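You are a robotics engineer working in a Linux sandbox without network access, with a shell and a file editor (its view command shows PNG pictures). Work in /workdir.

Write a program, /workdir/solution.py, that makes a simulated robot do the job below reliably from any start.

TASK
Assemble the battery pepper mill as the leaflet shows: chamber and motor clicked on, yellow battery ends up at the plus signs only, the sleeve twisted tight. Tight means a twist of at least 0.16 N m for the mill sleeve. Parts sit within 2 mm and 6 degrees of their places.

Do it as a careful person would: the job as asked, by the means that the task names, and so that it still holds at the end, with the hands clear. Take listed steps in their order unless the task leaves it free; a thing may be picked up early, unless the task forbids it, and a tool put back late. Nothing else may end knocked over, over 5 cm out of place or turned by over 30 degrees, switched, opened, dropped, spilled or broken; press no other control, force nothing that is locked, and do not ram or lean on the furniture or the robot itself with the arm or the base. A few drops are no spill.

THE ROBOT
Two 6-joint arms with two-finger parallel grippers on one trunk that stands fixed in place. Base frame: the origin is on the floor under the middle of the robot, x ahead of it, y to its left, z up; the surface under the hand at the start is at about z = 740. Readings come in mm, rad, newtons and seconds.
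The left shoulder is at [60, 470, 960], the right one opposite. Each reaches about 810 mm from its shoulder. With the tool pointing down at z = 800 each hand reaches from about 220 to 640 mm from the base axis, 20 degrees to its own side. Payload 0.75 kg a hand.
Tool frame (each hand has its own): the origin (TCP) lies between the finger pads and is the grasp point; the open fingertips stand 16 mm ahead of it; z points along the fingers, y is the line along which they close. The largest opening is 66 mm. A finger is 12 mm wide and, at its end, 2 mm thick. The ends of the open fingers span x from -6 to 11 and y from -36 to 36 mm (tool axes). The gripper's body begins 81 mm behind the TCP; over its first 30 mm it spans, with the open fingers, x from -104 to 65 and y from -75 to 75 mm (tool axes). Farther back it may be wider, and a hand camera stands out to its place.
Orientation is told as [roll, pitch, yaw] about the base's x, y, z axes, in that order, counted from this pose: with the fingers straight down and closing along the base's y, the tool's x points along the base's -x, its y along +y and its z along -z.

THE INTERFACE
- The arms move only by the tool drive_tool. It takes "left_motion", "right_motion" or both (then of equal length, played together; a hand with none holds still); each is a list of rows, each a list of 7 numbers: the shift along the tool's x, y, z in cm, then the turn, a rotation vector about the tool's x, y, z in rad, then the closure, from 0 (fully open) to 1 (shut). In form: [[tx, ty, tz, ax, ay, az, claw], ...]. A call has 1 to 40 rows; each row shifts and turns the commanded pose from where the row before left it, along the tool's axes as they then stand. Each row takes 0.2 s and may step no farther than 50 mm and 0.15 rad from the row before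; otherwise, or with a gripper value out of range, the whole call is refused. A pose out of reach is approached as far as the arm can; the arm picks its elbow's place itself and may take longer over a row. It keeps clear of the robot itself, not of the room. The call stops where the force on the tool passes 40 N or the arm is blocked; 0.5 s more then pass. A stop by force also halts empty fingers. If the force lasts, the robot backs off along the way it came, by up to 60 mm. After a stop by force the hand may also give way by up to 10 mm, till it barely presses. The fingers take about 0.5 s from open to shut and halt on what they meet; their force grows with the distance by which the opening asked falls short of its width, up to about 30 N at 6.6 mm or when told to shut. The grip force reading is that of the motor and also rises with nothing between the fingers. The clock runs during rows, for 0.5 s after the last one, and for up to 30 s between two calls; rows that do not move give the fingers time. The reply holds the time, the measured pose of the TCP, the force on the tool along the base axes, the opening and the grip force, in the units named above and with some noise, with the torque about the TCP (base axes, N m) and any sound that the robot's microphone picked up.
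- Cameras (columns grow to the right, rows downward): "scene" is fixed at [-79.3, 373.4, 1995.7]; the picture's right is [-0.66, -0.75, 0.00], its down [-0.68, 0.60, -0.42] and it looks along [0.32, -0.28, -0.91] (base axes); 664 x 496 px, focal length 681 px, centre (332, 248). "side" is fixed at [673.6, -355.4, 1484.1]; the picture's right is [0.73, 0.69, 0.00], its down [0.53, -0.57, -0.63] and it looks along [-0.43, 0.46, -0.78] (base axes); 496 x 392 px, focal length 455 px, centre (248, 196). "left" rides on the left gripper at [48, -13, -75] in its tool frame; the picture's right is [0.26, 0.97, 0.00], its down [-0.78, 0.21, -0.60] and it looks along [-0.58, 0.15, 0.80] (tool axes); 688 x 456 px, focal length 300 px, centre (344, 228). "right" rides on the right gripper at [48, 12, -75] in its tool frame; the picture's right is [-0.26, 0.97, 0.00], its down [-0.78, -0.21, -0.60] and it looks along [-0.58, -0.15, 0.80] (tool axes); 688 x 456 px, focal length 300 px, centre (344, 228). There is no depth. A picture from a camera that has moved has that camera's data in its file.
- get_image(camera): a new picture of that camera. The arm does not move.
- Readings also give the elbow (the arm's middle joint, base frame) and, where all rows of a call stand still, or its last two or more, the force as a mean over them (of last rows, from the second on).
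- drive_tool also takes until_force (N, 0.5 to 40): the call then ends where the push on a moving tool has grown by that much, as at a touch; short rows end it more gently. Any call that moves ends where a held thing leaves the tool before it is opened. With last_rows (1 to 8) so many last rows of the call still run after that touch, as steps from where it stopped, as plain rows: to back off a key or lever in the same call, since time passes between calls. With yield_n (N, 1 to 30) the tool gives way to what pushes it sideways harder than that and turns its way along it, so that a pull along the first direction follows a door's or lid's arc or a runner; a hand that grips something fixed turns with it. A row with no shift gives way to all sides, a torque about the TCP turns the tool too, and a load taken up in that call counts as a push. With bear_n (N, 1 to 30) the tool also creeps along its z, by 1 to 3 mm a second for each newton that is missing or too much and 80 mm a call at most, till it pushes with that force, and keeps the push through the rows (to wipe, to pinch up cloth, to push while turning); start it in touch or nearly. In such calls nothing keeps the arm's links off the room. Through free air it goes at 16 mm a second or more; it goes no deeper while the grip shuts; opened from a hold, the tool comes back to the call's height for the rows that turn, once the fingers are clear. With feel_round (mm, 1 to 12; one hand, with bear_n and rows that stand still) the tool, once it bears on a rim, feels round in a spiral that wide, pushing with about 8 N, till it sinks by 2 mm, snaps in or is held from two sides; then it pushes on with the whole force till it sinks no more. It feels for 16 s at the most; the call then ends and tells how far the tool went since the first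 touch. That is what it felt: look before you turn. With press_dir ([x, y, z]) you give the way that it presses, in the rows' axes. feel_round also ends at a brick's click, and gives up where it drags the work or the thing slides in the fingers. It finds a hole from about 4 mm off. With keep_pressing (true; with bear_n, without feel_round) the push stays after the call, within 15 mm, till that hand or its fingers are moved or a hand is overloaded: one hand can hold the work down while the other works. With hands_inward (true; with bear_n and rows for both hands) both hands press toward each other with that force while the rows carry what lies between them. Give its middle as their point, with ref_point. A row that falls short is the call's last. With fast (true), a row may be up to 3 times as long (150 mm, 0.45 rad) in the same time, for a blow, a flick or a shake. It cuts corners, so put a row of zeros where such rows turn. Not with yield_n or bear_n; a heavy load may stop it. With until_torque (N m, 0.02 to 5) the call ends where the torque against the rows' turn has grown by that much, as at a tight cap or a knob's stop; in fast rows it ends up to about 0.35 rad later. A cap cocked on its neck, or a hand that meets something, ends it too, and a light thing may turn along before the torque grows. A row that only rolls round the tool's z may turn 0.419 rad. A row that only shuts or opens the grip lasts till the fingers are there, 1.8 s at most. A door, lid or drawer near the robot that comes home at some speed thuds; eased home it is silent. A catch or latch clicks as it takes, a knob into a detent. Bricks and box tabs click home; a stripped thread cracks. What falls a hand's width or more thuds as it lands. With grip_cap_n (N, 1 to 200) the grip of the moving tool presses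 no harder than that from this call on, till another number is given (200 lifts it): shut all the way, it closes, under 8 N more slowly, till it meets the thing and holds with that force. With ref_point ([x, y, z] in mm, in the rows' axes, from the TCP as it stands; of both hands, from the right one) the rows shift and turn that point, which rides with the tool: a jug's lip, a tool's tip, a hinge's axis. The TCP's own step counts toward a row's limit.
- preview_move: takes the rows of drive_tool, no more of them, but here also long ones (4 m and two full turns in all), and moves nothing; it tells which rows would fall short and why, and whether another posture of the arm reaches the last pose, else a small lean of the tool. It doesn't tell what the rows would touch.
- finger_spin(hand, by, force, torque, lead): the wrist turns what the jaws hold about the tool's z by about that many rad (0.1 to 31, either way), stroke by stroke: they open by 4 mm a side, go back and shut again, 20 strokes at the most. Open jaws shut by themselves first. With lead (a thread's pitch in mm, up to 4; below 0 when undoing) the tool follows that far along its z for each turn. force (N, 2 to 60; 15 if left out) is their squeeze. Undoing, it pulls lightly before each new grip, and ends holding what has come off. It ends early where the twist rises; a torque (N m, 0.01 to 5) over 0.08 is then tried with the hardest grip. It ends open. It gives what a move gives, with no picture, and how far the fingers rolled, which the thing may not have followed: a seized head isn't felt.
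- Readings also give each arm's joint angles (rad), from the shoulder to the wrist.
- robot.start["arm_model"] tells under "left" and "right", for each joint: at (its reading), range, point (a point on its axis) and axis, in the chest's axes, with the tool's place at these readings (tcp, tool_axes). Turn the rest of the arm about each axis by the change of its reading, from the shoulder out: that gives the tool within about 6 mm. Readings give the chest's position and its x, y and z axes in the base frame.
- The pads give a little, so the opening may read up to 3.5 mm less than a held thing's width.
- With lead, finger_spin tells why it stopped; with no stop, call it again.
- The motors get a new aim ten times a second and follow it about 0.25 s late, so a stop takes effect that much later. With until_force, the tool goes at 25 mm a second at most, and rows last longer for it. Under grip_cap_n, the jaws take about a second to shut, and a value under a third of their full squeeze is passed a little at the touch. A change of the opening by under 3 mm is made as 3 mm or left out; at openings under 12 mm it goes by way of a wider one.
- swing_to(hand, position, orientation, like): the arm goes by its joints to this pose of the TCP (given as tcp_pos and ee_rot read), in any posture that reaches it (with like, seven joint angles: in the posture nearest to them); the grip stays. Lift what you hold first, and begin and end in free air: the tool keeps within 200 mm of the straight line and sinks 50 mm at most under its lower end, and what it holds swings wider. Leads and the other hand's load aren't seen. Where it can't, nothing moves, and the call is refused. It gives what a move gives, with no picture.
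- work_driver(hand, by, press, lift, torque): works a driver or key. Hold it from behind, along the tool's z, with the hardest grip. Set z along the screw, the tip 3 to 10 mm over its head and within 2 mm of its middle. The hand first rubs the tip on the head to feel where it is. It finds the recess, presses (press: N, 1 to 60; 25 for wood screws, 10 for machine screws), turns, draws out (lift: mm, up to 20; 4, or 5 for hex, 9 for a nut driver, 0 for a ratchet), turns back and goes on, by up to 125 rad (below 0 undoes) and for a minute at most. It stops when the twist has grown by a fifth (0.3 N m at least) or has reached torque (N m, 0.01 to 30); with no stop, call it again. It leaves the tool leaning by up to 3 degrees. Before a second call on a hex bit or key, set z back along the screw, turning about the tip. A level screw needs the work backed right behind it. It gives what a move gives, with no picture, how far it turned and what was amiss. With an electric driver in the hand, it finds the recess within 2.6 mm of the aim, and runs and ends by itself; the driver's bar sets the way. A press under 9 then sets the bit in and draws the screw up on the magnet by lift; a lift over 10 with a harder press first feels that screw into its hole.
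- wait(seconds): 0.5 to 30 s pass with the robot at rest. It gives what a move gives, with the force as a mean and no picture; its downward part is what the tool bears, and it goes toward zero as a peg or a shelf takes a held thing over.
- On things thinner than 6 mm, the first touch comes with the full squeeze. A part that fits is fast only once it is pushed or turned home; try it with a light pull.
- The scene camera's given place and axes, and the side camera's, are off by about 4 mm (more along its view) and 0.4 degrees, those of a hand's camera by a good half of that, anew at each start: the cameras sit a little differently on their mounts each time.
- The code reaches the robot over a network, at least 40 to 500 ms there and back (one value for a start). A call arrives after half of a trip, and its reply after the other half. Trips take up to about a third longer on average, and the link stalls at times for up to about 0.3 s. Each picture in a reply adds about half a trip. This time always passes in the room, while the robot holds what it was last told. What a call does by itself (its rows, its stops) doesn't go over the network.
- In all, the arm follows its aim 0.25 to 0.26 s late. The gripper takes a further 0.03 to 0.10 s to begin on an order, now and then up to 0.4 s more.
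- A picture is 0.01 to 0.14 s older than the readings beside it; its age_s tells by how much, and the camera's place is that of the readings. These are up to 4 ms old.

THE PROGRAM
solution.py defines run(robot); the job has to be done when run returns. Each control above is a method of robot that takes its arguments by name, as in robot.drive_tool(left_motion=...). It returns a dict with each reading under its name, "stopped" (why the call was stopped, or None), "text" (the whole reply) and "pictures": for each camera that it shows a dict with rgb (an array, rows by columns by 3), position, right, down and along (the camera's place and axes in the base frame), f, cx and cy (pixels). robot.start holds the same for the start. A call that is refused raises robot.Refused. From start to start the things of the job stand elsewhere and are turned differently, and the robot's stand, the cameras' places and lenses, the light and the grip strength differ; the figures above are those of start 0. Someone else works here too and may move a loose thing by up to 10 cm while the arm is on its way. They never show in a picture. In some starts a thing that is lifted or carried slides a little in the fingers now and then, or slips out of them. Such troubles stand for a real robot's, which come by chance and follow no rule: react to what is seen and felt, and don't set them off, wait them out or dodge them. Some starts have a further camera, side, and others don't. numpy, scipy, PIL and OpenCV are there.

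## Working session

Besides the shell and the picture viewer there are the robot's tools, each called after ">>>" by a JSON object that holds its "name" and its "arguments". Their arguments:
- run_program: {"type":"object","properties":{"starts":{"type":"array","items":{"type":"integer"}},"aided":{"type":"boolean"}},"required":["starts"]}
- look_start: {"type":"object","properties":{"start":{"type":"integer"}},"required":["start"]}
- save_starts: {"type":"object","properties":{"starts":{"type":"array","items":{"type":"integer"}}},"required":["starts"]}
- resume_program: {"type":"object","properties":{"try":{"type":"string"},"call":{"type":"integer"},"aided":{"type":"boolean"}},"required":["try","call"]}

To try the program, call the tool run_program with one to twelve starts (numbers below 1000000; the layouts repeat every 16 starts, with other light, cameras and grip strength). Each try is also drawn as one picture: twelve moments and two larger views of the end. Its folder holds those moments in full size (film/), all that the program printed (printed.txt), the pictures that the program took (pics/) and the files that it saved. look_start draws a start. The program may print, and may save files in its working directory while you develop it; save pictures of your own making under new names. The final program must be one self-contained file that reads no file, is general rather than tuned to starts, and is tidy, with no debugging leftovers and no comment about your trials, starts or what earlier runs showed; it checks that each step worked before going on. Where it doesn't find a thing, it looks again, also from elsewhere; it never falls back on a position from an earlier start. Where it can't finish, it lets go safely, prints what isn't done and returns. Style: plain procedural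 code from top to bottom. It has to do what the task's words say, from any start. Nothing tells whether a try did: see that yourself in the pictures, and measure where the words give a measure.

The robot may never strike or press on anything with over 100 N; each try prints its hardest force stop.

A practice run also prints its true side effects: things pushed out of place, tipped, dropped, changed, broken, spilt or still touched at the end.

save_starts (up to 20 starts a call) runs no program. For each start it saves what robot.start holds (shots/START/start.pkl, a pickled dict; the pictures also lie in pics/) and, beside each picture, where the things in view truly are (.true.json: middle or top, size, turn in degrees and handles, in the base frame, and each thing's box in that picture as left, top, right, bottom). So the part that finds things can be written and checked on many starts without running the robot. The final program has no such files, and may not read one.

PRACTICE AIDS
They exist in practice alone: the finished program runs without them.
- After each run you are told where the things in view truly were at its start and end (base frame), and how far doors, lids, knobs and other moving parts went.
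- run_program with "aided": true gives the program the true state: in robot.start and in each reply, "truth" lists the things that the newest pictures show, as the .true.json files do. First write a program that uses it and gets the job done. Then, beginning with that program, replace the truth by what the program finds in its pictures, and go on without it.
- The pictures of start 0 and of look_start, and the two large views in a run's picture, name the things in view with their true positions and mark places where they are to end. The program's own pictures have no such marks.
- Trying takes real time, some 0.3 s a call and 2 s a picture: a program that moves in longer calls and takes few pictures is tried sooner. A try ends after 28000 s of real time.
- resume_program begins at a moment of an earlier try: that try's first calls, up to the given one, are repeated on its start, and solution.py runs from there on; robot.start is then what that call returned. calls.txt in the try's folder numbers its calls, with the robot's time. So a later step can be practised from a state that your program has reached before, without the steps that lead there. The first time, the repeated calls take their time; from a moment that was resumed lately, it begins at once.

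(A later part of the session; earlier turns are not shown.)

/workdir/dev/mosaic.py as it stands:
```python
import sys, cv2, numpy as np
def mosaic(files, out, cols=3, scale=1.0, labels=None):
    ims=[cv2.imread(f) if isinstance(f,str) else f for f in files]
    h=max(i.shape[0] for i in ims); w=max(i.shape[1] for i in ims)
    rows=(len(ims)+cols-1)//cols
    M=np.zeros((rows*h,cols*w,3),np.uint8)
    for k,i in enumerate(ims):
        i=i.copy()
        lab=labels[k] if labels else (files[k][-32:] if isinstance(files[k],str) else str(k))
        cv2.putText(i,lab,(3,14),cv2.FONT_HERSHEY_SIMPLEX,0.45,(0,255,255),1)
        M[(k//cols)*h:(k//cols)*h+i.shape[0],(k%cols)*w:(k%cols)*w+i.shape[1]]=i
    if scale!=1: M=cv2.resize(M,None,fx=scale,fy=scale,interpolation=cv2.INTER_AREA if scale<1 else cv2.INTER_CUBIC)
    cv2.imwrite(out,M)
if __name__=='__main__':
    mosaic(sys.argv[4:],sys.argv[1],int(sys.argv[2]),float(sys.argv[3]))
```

```bash
cd /workdir; cat dev/src/e_cal.py dev/src/z_dev.py dev/build.py dev/e3.py dev/d1.py dev/e8.py
```

```text
# ---------------------------------------------------------------- calibration

# Poses of the left hand for the survey (x, y, z, azimuth, dip, roll); the right hand mirrors them.
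SURVEY = [(290, 70, 965, 0, 90, 10), (260, 60, 1000, 0, 90, 20), (440, 150, 980, 0, 90, -10),
          (400, 380, 990, -110, 75, -150), (410, 290, 1000, -110, 45, -170), (320, 340, 990, -40, 45, -170),
          (450, 320, 970, -60, 45, -110), (380, 380, 970, -90, 60, -110), (450, 260, 955, 0, 90, 70),
          (330, 240, 1000, 40, 60, 170), (350, 180, 1000, 40, 30, -160), (480, 200, 965, 30, 60, -170),
          (300, 420, 980, -30, 38, 40)]
PARKING = (300, 340, 1020, 0, 90, 0)
# How far each arm may be off: joint zeros, their change with the angle, the base, the camera's mount.
CALIBRATION_SPREAD = np.tile([0.03, 0.02, 0.02, 0.04, 0.04, 0.08] + [0.002] * 12
                             + [1, 1, 1, 0.005, 0.005, 0.0001] + [3, 2, 3, 0.003, 0.003, 0.003], 2)


def mirrored_posture(hand, pose):
    x, y, z, azimuth, dip, roll = pose
    s = SIDE[hand]
    return inverse(hand, np.array([x, s * y, z], float), tool_axes(*np.radians([s * azimuth, dip, s * roll])))


def features(view):
    grey = cv2.cvtColor(view.rgb, cv2.COLOR_RGB2GRAY)
    grey = np.clip(grey * (150.0 / max(np.percentile(grey, 70), 30)), 0, 255).astype(np.uint8)
    free = cv2.erode(1 - covered_pixels(view), np.ones((11, 11), np.uint8))
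    spots, descriptors = cv2.SIFT_create(1500, contrastThreshold=0.012, enable_precise_upscale=True
                                         ).detectAndCompute(grey, free)
    if descriptors is None:
        return np.zeros((0, 2)), np.zeros((0, 128), np.float32)
    return np.array([s.pt for s in spots]), np.sqrt(descriptors / descriptors.sum(axis=1, keepdims=True))


def match_features(a, b, slack):
    """Index pairs of like features whose rays meet, within slack rad, over the table."""
    if min(len(a.spots), len(b.spots)) < 10 or norm(a.pos - b.pos) < 25:
        return []
    ray_a, ray_b = rays(a, a.spots), rays(b, b.spots)
    across = unit(np.cross(unit(b.pos - a.pos), ray_a))
    distance = 2 - 2 * a.descriptors @ b.descriptors.T + 9.0 * (np.abs(across @ ray_b.T) > 2 * slack + 0.03)
    best = distance.argmin(axis=1)
    first, second = np.partition(distance, 1, axis=1)[:, :2].T
    index = np.flatnonzero((first < 0.6 * second) & (first < 0.3)
                           & (distance.argmin(axis=0)[best] == np.arange(len(best))))
    index = index[np.abs((across[index] * ray_b[best[index]]).sum(axis=1)) < slack]
    if slack > 0.02:
        if len(index) < 12:
            return []
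        inliers = cv2.findEssentialMat((a.spots[index] - a.centre) / a.f, (b.spots[best[index]] - b.centre) / b.f,
                                       np.eye(3), cv2.RANSAC, 0.999, 0.8 / a.f)[1]
        index = index[inliers.ravel() > 0] if inliers is not None and inliers.sum() >= 10 else []
    return [(i, best[i]) for i in index]


def meeting_point(origins, directions):
    """The point nearest to some rays, and how well they fix it (0 for parallel rays)."""
    across = np.eye(3) - directions[:, :, None] * directions[:, None, :]
    total = across.sum(axis=0)
    return (np.linalg.solve(total + 1e-9 * np.eye(3), np.einsum('nij,nj->i', across, origins)),
            np.linalg.eigvalsh(total)[0])


def feature_tracks(views, slack):
    """Points seen in three pictures or more, and their sightings (view, point, column, row)."""
    group = {}
    for i, j in itertools.combinations(range(len(views)), 2):
        for m, n in match_features(views[i], views[j], slack):
            a, b = group.setdefault((i, m), [(i, m)]), group.setdefault((j, n), [(j, n)])
            if a is not b and not {v for v, _ in a} & {v for v, _ in b}:
                a += b
                group.update({key: a for key in b})
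    points, sightings = [], []
    for track in {id(t): t for t in group.values() if len(t) >= 3}.values():
        origins = np.array([views[i].pos for i, _ in track])
        directions = np.array([rays(views[i], views[i].spots[k]) for i, k in track])
        point, spread = meeting_point(origins, directions)
        if (spread > 0.02 and 690 < point[2] < 1030
                and norm(unit(point - origins) - directions).max() < slack + 0.01):
            sightings += [(i, len(points), *views[i].spots[k]) for i, k in track]
            points.append(point)
    return np.array(points), np.array(sightings)


def on_table(points):
    """Which points lie in the densest level layer near the table's height."""
    levels = TABLE + np.arange(-5, 5.1, 0.25)
    level = levels[np.exp(-(points[:, 2, None] - levels) ** 2 / 2).sum(axis=0).argmax()]
    return np.abs(points[:, 2] - level) < 2


def camera_motion(view):
    """How a picture's camera shifts and turns with each of its arm's calibration values."""
    hand, q = view.camera, view.reads[view.camera]
    by_joint, by_base = jacobian(hand, q + joint_error(hand, q), view.pos), np.eye(6)
    by_base[:3, 3:] = np.cross(np.eye(3), view.pos - SHOULDER[hand]).T
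    return np.hstack([by_joint * h for h in harmonics(q)] + [by_base, np.kron(np.eye(2), view.hands[hand][1])])


def adjust_bundle(views, points, sightings, scales, grounded):
    """Fits the calibration and the points to the sightings; grounded points are drawn to the table's top.

    Gives the misses in pixels, and how unsure the cameras' places stay.
    """
    seen_by, which, count = sightings[:, 0].astype(int), sightings[:, 1].astype(int), len(points)
    for scale in scales:
        miss = np.zeros((len(which), 2))
        by_point, by_arm = np.zeros((len(which), 2, 3)), np.zeros((len(which), 2, 2, 30))
        for i, view in enumerate(views):
            rows = seen_by == i
            pixels, depth = project(view, points[which[rows]])
            miss[rows], by_point[rows] = pixels - sightings[rows, 2:], pixel_slopes(view, pixels, depth)
            by_turn = np.cross(by_point[rows], (points[which[rows]] - view.pos)[:, None, :])
            by_arm[rows, :, HANDS.index(view.camera)] = np.dstack([-by_point[rows], by_turn]) @ camera_motion(view)
        root = 2 / np.sqrt(1 + (norm(miss)[:, None] / scale) ** 2) / max(2 * scale, 1.0)
        by_point, by_arm = by_point * root[..., None], by_arm.reshape(-1, 2, 60) * root[..., None]
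        own, mixed, pull = np.zeros((count, 3, 3)), np.zeros((count, 60, 3)), np.zeros((count, 3))
        np.add.at(own, which, by_point.transpose(0, 2, 1) @ by_point)
        np.add.at(mixed, which, by_arm.transpose(0, 2, 1) @ by_point)
        np.add.at(pull, which, np.einsum('nki,nk->ni', by_point, root * miss))
        own[grounded, 2, 2] += 1
        pull[grounded, 2] += points[grounded, 2] - TABLE
        own, by_arm = np.linalg.inv(own + 1e-7 * np.eye(3)), by_arm.reshape(-1, 60)
        values, shared = np.concatenate([ARM[hand].calibration for hand in HANDS]), np.hstack(mixed @ own)
        normal = by_arm.T @ by_arm + np.diag(CALIBRATION_SPREAD ** -2.0) - shared @ np.hstack(mixed).T
        step = np.linalg.solve(normal, shared @ pull.ravel() - by_arm.T @ (root * miss).ravel()
                               - values / CALIBRATION_SPREAD ** 2)
        points -= np.einsum('nij,nj->ni', own, pull + step @ mixed)
        for hand, value in zip(HANDS, (values + step).reshape(2, 30)):
            set_calibration(hand, value)
        for view in views:
            place_view(view)
    return norm(miss), np.sqrt(np.diag(np.linalg.inv(normal))).reshape(2, 30)[:, 24:27].max()


def calibrate(views):
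    """Calibrates both arms and their cameras from what their pictures share. Tells whether it worked."""
    for view in views:
        place_view(view)
        view.spots, view.descriptors = features(view)
    for slack, scales in ((0.14, 20 * 0.7 ** np.arange(11)), (0.012, [2, 1, 1, 0.7]), (0.004, [1, 0.6, 0.5, 0.5])):
        points, sightings = feature_tracks(views, slack)
        if len(points) < 30:
            return False
        miss, doubt = adjust_bundle(views, points, sightings, scales, on_table(points) & (slack < 0.01))
        print('DEV cal', len(points), len(sightings), np.median(miss), doubt, ARM['left'].mount[:3], ARM['right'].mount[:3])  # DEV
    WORLD.landmarks = points
    balance_white(views, points[points[:, 2] > 790])
    return np.median(miss) < 0.6 and doubt < 1.0


# ---------------------------------------------------------------- dev helpers
import pickle, time, base64, zlib
np.set_printoptions(precision=2, suppress=True, linewidth=200)
import builtins, traceback
def print(*a, **k):
    with open('log.txt', 'a') as f: builtins.print(*a, file=f)
class Spy:
    def __init__(self, robot, n=0):
        self.robot = robot; self.start = robot.start; self.Refused = robot.Refused; self.n = n; self.truth = robot.start.get('truth')
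    def __getattr__(self, name):
        def call(**kw):
            r = getattr(self.robot, name)(**kw); self.n += 1
            if name == 'get_image' and r.get('truth'): self.truth = r['truth']
            if name != 'get_image':
                std = ('stops so far', 't:', 'left_', 'right_', 'chest', 'left joints', 'right joints', 'truth')
                extra = [l for l in r['text'].split('\n') if not l.startswith(std)]
                if extra: print('   #%d %s %s: %s' % (self.n, name, {k: v for k, v in kw.items() if 'motion' not in k}, ' | '.join(extra)[:600]))
            return r
        return call
VIEWS = []
def slim(v):
    return Record(**{k: x for k, x in vars(v).items() if k in ('camera','rgb','f','centre','pos','rot','given_pos','given_rot','reads','widths','hands','tag','n')}, layers={})
def checkpoint(name):
    w = {k: v for k, v in vars(WORLD).items() if k not in ('robot', 'reply', 'views')}
    dump('ck_' + name, (WORLD.robot.n, ARM, w)); print('CHECKPOINT', name, 'call', WORLD.robot.n, 't', WORLD.reply['t'])
def restore(robot, blob):
    n, arms, w = undump(zlib.decompress(base64.b64decode(blob)))
    ARM.update(arms); [vars(a).setdefault('slack', np.zeros(6)) for a in ARM.values()]; vars(WORLD).update(w); WORLD.robot = Spy(robot, n); WORLD.sounds = ''
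    take_readings(robot.start if 't' in robot.start else WORLD.robot.wait(seconds=0.5))
_look = look
def look(camera):
    v = _look(camera); v.n = WORLD.robot.n; VIEWS.append(v); return v
def dump_views(name='views'):
    dump(name, (ARM, [slim(v) for v in VIEWS]))

class Pk(pickle.Pickler):
    def persistent_id(self,o):
        if o is Record: return 'Record'
        if isinstance(o,Record) and hasattr(o,'field'): return 'S'+o.name
class Unpk(pickle.Unpickler):
    def persistent_load(self,k):
        return Record if k=='Record' else {s.name:s for s in (FOOT,RING,SHAFT,CHAMBER,MOTOR,BATTERY,SLEEVE)}[k[1:]]
    def find_class(self,m,n):
        return Record if n=='SimpleNamespace' else super().find_class(m,n)
def dump(name,obj):
    with open(name+'.pkl','wb') as f: Pk(f).dump(obj)
def undump(f):
    import io
    return Unpk(open(f,'rb') if isinstance(f,str) else io.BytesIO(f)).load()
LOUD=True
TRACE=[]
import sys,glob,base64,zlib,os
# usage: build.py experiment.py [checkpoint.pkl]   |   build.py final
src=''.join(open(f).read() for f in sorted(glob.glob('dev/src/[a-y]_*.py')))
if sys.argv[1]=='final':
    src=''.join(l for l in src.splitlines(True) if not l.rstrip().endswith('# DEV'))
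else:
    src+=open('dev/src/z_dev.py').read()
    if len(sys.argv)>2: src+='BLOB=%r\n'%base64.b64encode(zlib.compress(open(sys.argv[2],'rb').read())).decode()
    src+=open('dev/h.py').read()+open(sys.argv[1]).read()
compile(src,'solution.py','exec')
open('solution.py','w').write(src.rstrip()+'\n')
def run(robot):
    start_arms(Spy(robot))
    follow('right',[mirrored_posture('right',PARKING)])
    views=[]
    for hand in HANDS:
        for pose in SURVEY:
            q=mirrored_posture(hand,pose); follow(hand,[q],rest=1); views.append(look(hand))
        follow(hand,[mirrored_posture(hand,PARKING)])
    t=time.time(); print(calibrate(views),time.time()-t)
    for h in HANDS: print(h,np.degrees(ARM[h].offset),ARM[h].mount[:3],np.degrees(ARM[h].mount[3:]),ARM[h].white)
    dump_views()
    take_readings(WORLD.robot.wait(seconds=0.5)); checkpoint('cal')
exec(open('dev/load.py').read())
LOG=[]
def print(*a): LOG.append(' '.join(str(x) for x in a).replace('np.float64','').replace('np.int64','').replace('np.float32',''))
for s in map(int,sys.argv[1:]):
    V=load_survey(s); TP=undump('dev/cal/w%d.pkl'%s)[0]; t=time.time(); off=np.median([middle(p)-p.true for p in TP if p.score>.3],0)
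    find_stands(V); find_boards(V); vols=[colour_volume(V,AREA_LOW,AREA_HIGH,x) for x in (3.5,7)]; t1=time.time()-t
    known=[]; out='L%d st%d t%.0f '%(s,len(WORLD.stands),t1); bad=[]
    for k in [SLEEVE,FOOT,MOTOR]+[BATTERY]*4+[RING,CHAMBER,SHAFT]:
        LOG.clear(); C=candidates(k,vols[k in (SLEEVE,FOOT,MOTOR)],V,known); T=[p.true+off for p in TP if p.shape is k]
        if not C: out+=k.name+' NONE '; bad+=LOG[:5]; continue
        P=C[0]; [take_out(v,P) for v in vols]; known.append(P); err=lambda P:min(norm(middle(P)-x) for x in T); e=err(P)
        out+='|%s %.0f %.2f/%.2f %.0f'%(k.name[-3:],e,P.worth,max([c.worth for c in C if err(c)>10],default=0),np.degrees(np.arccos(P.rot[2,2])))
        if e>6: bad+=[l for l in LOG][:0]+['%s true %s nearest guess %s'%(k.name,T[0].round(),[(round(err(c)),round(c.worth,2)) for c in sorted(C,key=err)[:2]]), 'took %s'%middle(P).round()]
    builtins.print(out,'t%.0f'%(time.time()-t),flush=True); [builtins.print('    ',l) for l in bad]
    dump('dev/cal/f%d'%s,(known,WORLD.floor,WORLD.stands))
def tw(h): return ARM[h].moment@tool_pose(h)[1][:,2]
def roll(h,by,**o):
    c=ARM[h].command.copy(); c[5]-=by; return drive({h:[c]},**o)
def rep(tag,h='left'):
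    t=[];r=[]
    for k in range(3): take_readings(WORLD.robot.wait(seconds=0.5)); t.append(tw(h)); r.append(ARM['right'].moment[2])
    a=ARM[h]
    print(tag,'%.3f lag %.3f'%(2.7-a.read[5],a.read[5]-a.command[5]),np.array(t),tool_pose(h)[0].round(1),a.force.round(),'R %.2f'%np.mean(r))
@guarded
def run(robot):
    global LOUD; LOUD=2
    restore(robot,BLOB)
    h='left'; a=ARM[h]; sl=WORLD.mill[-1]; foot=WORLD.mill[0]
    roll(h,a.command[5]-2.8); roll(h,0.1); rep('free')
    set_opening('right',66); p,R=tool_pose('right'); az=np.arctan2(R[1,2],R[0,2]); print(np.degrees(az))
    rot=tool_axes(az,np.radians(14),0); 
    def goal(): return foot.pos+75*foot.rot[:,2]-5*rot[:,2]
    follow('right',line_to('right',goal()-25*rot[:,2]+3*UP,rot))
    fit_groups([(WORLD.mill, ON_TABLE)], [steady_look('right')], WORLD.parts)
    glide('right',goal(),rot,np.zeros(3),rot[:,2]); centre_on('right',goal(),rot)
    close_on('right',CHAMBER); print(tool_pose('right')[0]-goal(),posture('right'))
    fit_groups([(WORLD.mill, ON_TABLE)], [steady_look('right')], WORLD.parts); print(tool_pose('right')[0]-goal())
    R=aligned(tool_pose(h)[1],UP,-sl.rot[:,2]); centre_on(h,sl.pos+109*sl.rot[:,2],R); print(tool_pose(h)[0],sl.pos)
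    close_on(h,SLEEVE)
    take_readings(WORLD.robot.wait(seconds=0.5)); checkpoint('twist')
    jac=jacobian(h,posture(h)); drive({h:[a.command-12*jac[2]/STIFFNESS]},rest=2); rep('press')
    for k in range(6): roll(h,0.4); rep('run')
    for k in range(36):
        roll(h,0.05); rep('seat')
        if abs(tw(h))>0.9: break
```

```bash
cd /workdir; cat dev/load.py dev/g1.py dev/sf.py dev/e9.py; ls dev/cal runs | tr '\n' ' '
```

```text
import glob,sys,json
sys.path.insert(0,'dev')
for _f in sorted(glob.glob('dev/src/[a-z]_*.py')): exec(compile(open(_f).read(),_f,'exec'))
from mosaic import mosaic
print=builtins.print; LOUD=False
def load_views(f):
    a,V=undump(f); ARM.update(a); [set_calibration(h,np.r_[x.offset,np.zeros(18),x.mount]) for h,x in a.items() if not hasattr(x,'base')]; V=[v for v in V if v.camera in HANDS]
    for v in V:
        v.layers={}
        if not hasattr(v,'hands'): v.hands={v.camera:(v.tool_pos,v.tool_rot,v.width)}; v.reads={v.camera:v.read}; v.widths={v.camera:v.width}
    return V
def overlay(v,parts,focus=None,n=420,zoom=1.5,g=0.75,size=None):
    focus=focus or parts[0]; p,R=world_pose(focus,v); c,d=project(v,p+R[:,2]*focus.shape.height/2)
    r=(size or zoom*np.hypot(focus.shape.radius,focus.shape.height/2))/max(d,50)*v.f
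    M=np.array([[2*r/n,0,c[0]-r],[0,2*r/n,c[1]-r]])
    im=cv2.warpAffine(v.rgb[...,::-1],M,(n,n),flags=cv2.INTER_CUBIC|cv2.WARP_INVERSE_MAP)
    im=np.clip((im/255.)**g*270,0,255).astype(np.uint8)
    for part in parts:
        p,R=world_pose(part,v); P,W,N=model_edges(part.shape,(v.pos-p)@R,max(d,50)/v.f*r/20)[:3]; P=P@R.T+p; Q=P+0.6*N@R.T
        k=~behind_grippers(v,Q)
        for o in parts: k&=~behind_part(o,v,Q)
        for x in (project(v,P[k])[0]-c+r)*n/(2*r):
            if np.abs(x).max()<3000: cv2.circle(im,(int(x[0]*8),int(x[1]*8)),8,(255,255,0) if part is focus else (255,0,255),-1,cv2.LINE_AA,3)
    return im
RUNS={int(f.split('start')[-1])%16:f for f in glob.glob('runs/006_start*')+glob.glob('runs/009_start*')}
def load_survey(s):
    V=load_views(RUNS[s]+'/views.pkl')
    n,a,w=undump('dev/cal/%d.pkl'%s); ARM.update(a); vars(WORLD).update(w); [place_view(v) for v in V]
    for v in V: v.hands={v.camera:v.hands[v.camera]}
    return V
def truth(s):
    out={}
    for f in glob.glob('shots/%d/pics/*.true.json'%s):
        d=json.load(open(f)); d=d if isinstance(d,list) else d.get('things',d)
        for t in d:
            k=[k for k in ('foot','ring','shaft','chamber','motor','sleeve','leaflet') if t['name'].endswith(k) or t['name']==k+' unit'] or (['battery'] if t['name']=='battery' else [])
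            m=t.get('centre')
            if k and all(norm(np.array(m)-x)>2 for x in out.get(k[0],[])): out.setdefault(k[0],[]).append(np.array(m,float))
    return out
SHAPES={s.name:s for s in (FOOT,RING,SHAFT,CHAMBER,MOTOR,BATTERY,SLEEVE)}

def true_things(s):
    out=[]
    for f in glob.glob('shots/%d/pics/*.true.json'%s):
        for t in json.load(open(f))['things']:
            if 'centre' in t and all(t['name']!=o['name'] or norm(np.array(t['centre'])-o['centre'])>2 for o in out): out.append(t)
    return out
NAMES={'mill foot':FOOT,'burr ring':RING,'burr shaft':SHAFT,'pepper chamber':CHAMBER,'motor unit':MOTOR,'battery':BATTERY,'mill sleeve':SLEEVE}
def true_parts(s):
    out=[]
    for t in true_things(s):
        if t['name'] in NAMES:
            sh=NAMES[t['name']]; ax=heading(np.radians(t['yaw']+90),np.radians(90-t['tilt']))
            out.append(new_part(sh,np.array(t['centre'])-ax*sh.height/2,upright_to(ax))); out[-1].true=np.array(t['centre']); out[-1].t=t
    return out
def load_ck(f):
    n,a,w=undump(f); ARM.update(a); vars(WORLD).update(w); WORLD.reply={'t':0}
exec(open('dev/load.py').read())
def setup(s):
    n,a,w=undump('dev/cal/%d.pkl'%s); ARM.update(a); vars(WORLD).update(w)
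    parts,WORLD.floor,WORLD.stands=undump('dev/cal/f%d.pkl'%s)
    T=true_parts(s)
    for i,p in enumerate(parts):
        if p.shape is RING and p.rot[2,2]<0: parts[i]=p=flipped(p)
        if p.shape in (RING,CHAMBER):
            t=[t for t in T if t.shape is p.shape][0]
            if t.t['tilt']<1: parts[i]=t
    WORLD.parts=parts; WORLD.posts=[h for p in parts if p.shape is BATTERY for h in cradle(p)]
    WORLD.mill=[]; WORLD.reply={'t':0}
    for h in HANDS: ARM[h].read=parked(h); ARM[h].width=66
def nm(h,g): return '%s%d/%g'%(h[0],round(np.degrees(np.arccos(-g.rot[2,2]))),g.reach) if g else '--'
if __name__=='__main__':
  for s in map(int,sys.argv[1:]):
    setup(s); t=time.time(); foot=[p for p in WORLD.parts if p.shape is FOOT][0]
    spots=floor_spots((260,20),(450,200),10.); w=mill_worth(spots); here=mill_worth(foot.pos[None])[0]
    out='L%d foot %s %.2f -> %s %.2f'%(s,foot.pos[:2].round(),here,spots[w.argmax()][:2],w.max())
    if here<min(0.5,0.75*w.max()):
        pl=new_part(FOOT,spots[w.argmax()],np.eye(3)); v,h,g=best_way(takes(foot,[foot]),table_options,pl,[foot]); out+=' move %.2f %s'%(v,nm(h,g)); foot.pos,foot.rot=pl.pos,pl.rot
    WORLD.mill=[foot]
    for k,well in ORDER[1:]:
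        seat=seat_for(k,well)
        (v,h,g),P=max(((best_way(takes(p,[p]),seat_options,seat,[p]),p) for p in WORLD.parts if p.shape is k and p not in WORLD.mill),key=lambda x:x[0][0])
        out+='|%s %.2f %s'%(k.name[-3:],v,nm(h,g))
        if v<0.1:
            t0=time.time(); v,h,g,pl=stopover(P,lambda pl:best_way(takes(pl,[P]),seat_options,seat,[P])[0]); out+=' RELAY %.2f %s %s t%.0f'%(v,nm(h,g),middle(pl).round() if pl else '',time.time()-t0)
        P.pos,P.rot=seat.pos,seat.rot; WORLD.mill.append(P)
    print(out,'t%.0f'%(time.time()-t),flush=True)
# show fits: run index[:viewpos] ...
exec(open('dev/load.py').read())
run=glob.glob('runs/%s*'%sys.argv[1])[0]; V=load_views(run+'/views.pkl'); F=undump(run+'/fits.pkl'); ims=[]; labs=[]
if len(sys.argv)==2:
    for i,(P,vs) in enumerate(F): print(i,P[0].shape.name,len(P),round(float(P[0].score),2),vs,end=' | ')
    sys.exit()
import os
for a in sys.argv[2:]:
    P,vs=F[int(a.split(':')[0])]
    for k in ([vs[int(a.split(':')[1])]] if ':' in a else vs):
        ims.append(overlay(V[k],P,n=int(os.environ.get('N',370)),zoom=float(os.environ.get('Z',1.6)))); labs.append('%s v%d %s'%(a,k,V[k].camera))
mosaic(ims,'dev/m1.png',min(len(ims),int(os.environ.get('C',3))),labels=labs)
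@guarded
def run(robot):
    global IDLE,GAIN,LOUD
    LOUD=0; start_arms(Spy(robot)); rec=[]; P0=PLAY.copy()
    follow('right',[mirrored_posture('right',PARKING)])
    rng=np.random.default_rng(0); hand='left'
    for pose in [(380,130,880,0,90,0),(480,120,870,-40,65,30),(400,110,930,-60,5,180),(330,300,870,0,90,90),(420,60,920,-90,10,180)]:
      for var,(IDLE,GAIN,pl) in enumerate([(0,0.7,1),(0.5,0.7,1),(0.5,0.7,0.7),(1.0,0.5,0.8)]):
        PLAY[:]=P0*pl
        q=mirrored_posture(hand,pose); pos,rot=forward(hand,q)
        follow(hand,[q+rng.normal(size=6)*0.05*[1,.3,1,1,1,1]+[0,-.2,0,0,0,0]]); follow(hand,[inverse(hand,pos+25*UP,rot)],rest=2)
        TRACE.clear(); pt=np.array([0,0,20.]); glide(hand,pos,rot,pt,-UP); e=pose_error(hand,pos,rot,pt); TRACE.append(np.r_[-e[0][2],e[0][:2],0,np.degrees(e[1])])
        rec.append((var,np.array(TRACE)))
    dump('rec',rec)
dev/cal: 0.pkl 1.pkl 10.pkl 11.pkl 12.pkl 13.pkl 14.pkl 15.pkl 2.pkl 3.pkl 4.pkl 5.pkl 6.pkl 7.pkl 8.pkl 9.pkl f0.pkl f1.pkl f10.pkl f11.pkl f12.pkl f13.pkl f14.pkl f15.pkl f2.pkl f3.pkl f4.pkl f5.pkl f6.pkl f7.pkl f8.pkl f9.pkl s0.pkl s1.pkl s10.pkl s11.pkl s12.pkl s13.pkl s14.pkl s15.pkl s2.pkl s3.pkl s4.pkl s5.pkl s6.pkl s7.pkl s8.pkl s9.pkl w0.pkl w1.pkl w10.pkl w11.pkl w12.pkl w13.pkl w14.pkl w15.pkl w2.pkl w3.pkl w4.pkl w5.pkl w6.pkl w7.pkl w8.pkl w9.pkl  runs: 002_start15 003_start0 004_start0 004_start6 006_start0 006_start12 006_start15 006_start6 006_start7 006_start9 007_start0 008_start0 009_start10 009_start11 009_start13 009_start14 009_start17 009_start18 009_start19 009_start20 009_start21 009_start8 010_start0 011_start0 012_start0 012_start6 012_start9 013_start0 013_start6 014_start0 015_start0 016_start0 017_start0 018_start0 019_start0 020_start0 021_start0 022_start0 023_start0 024_start0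 
```

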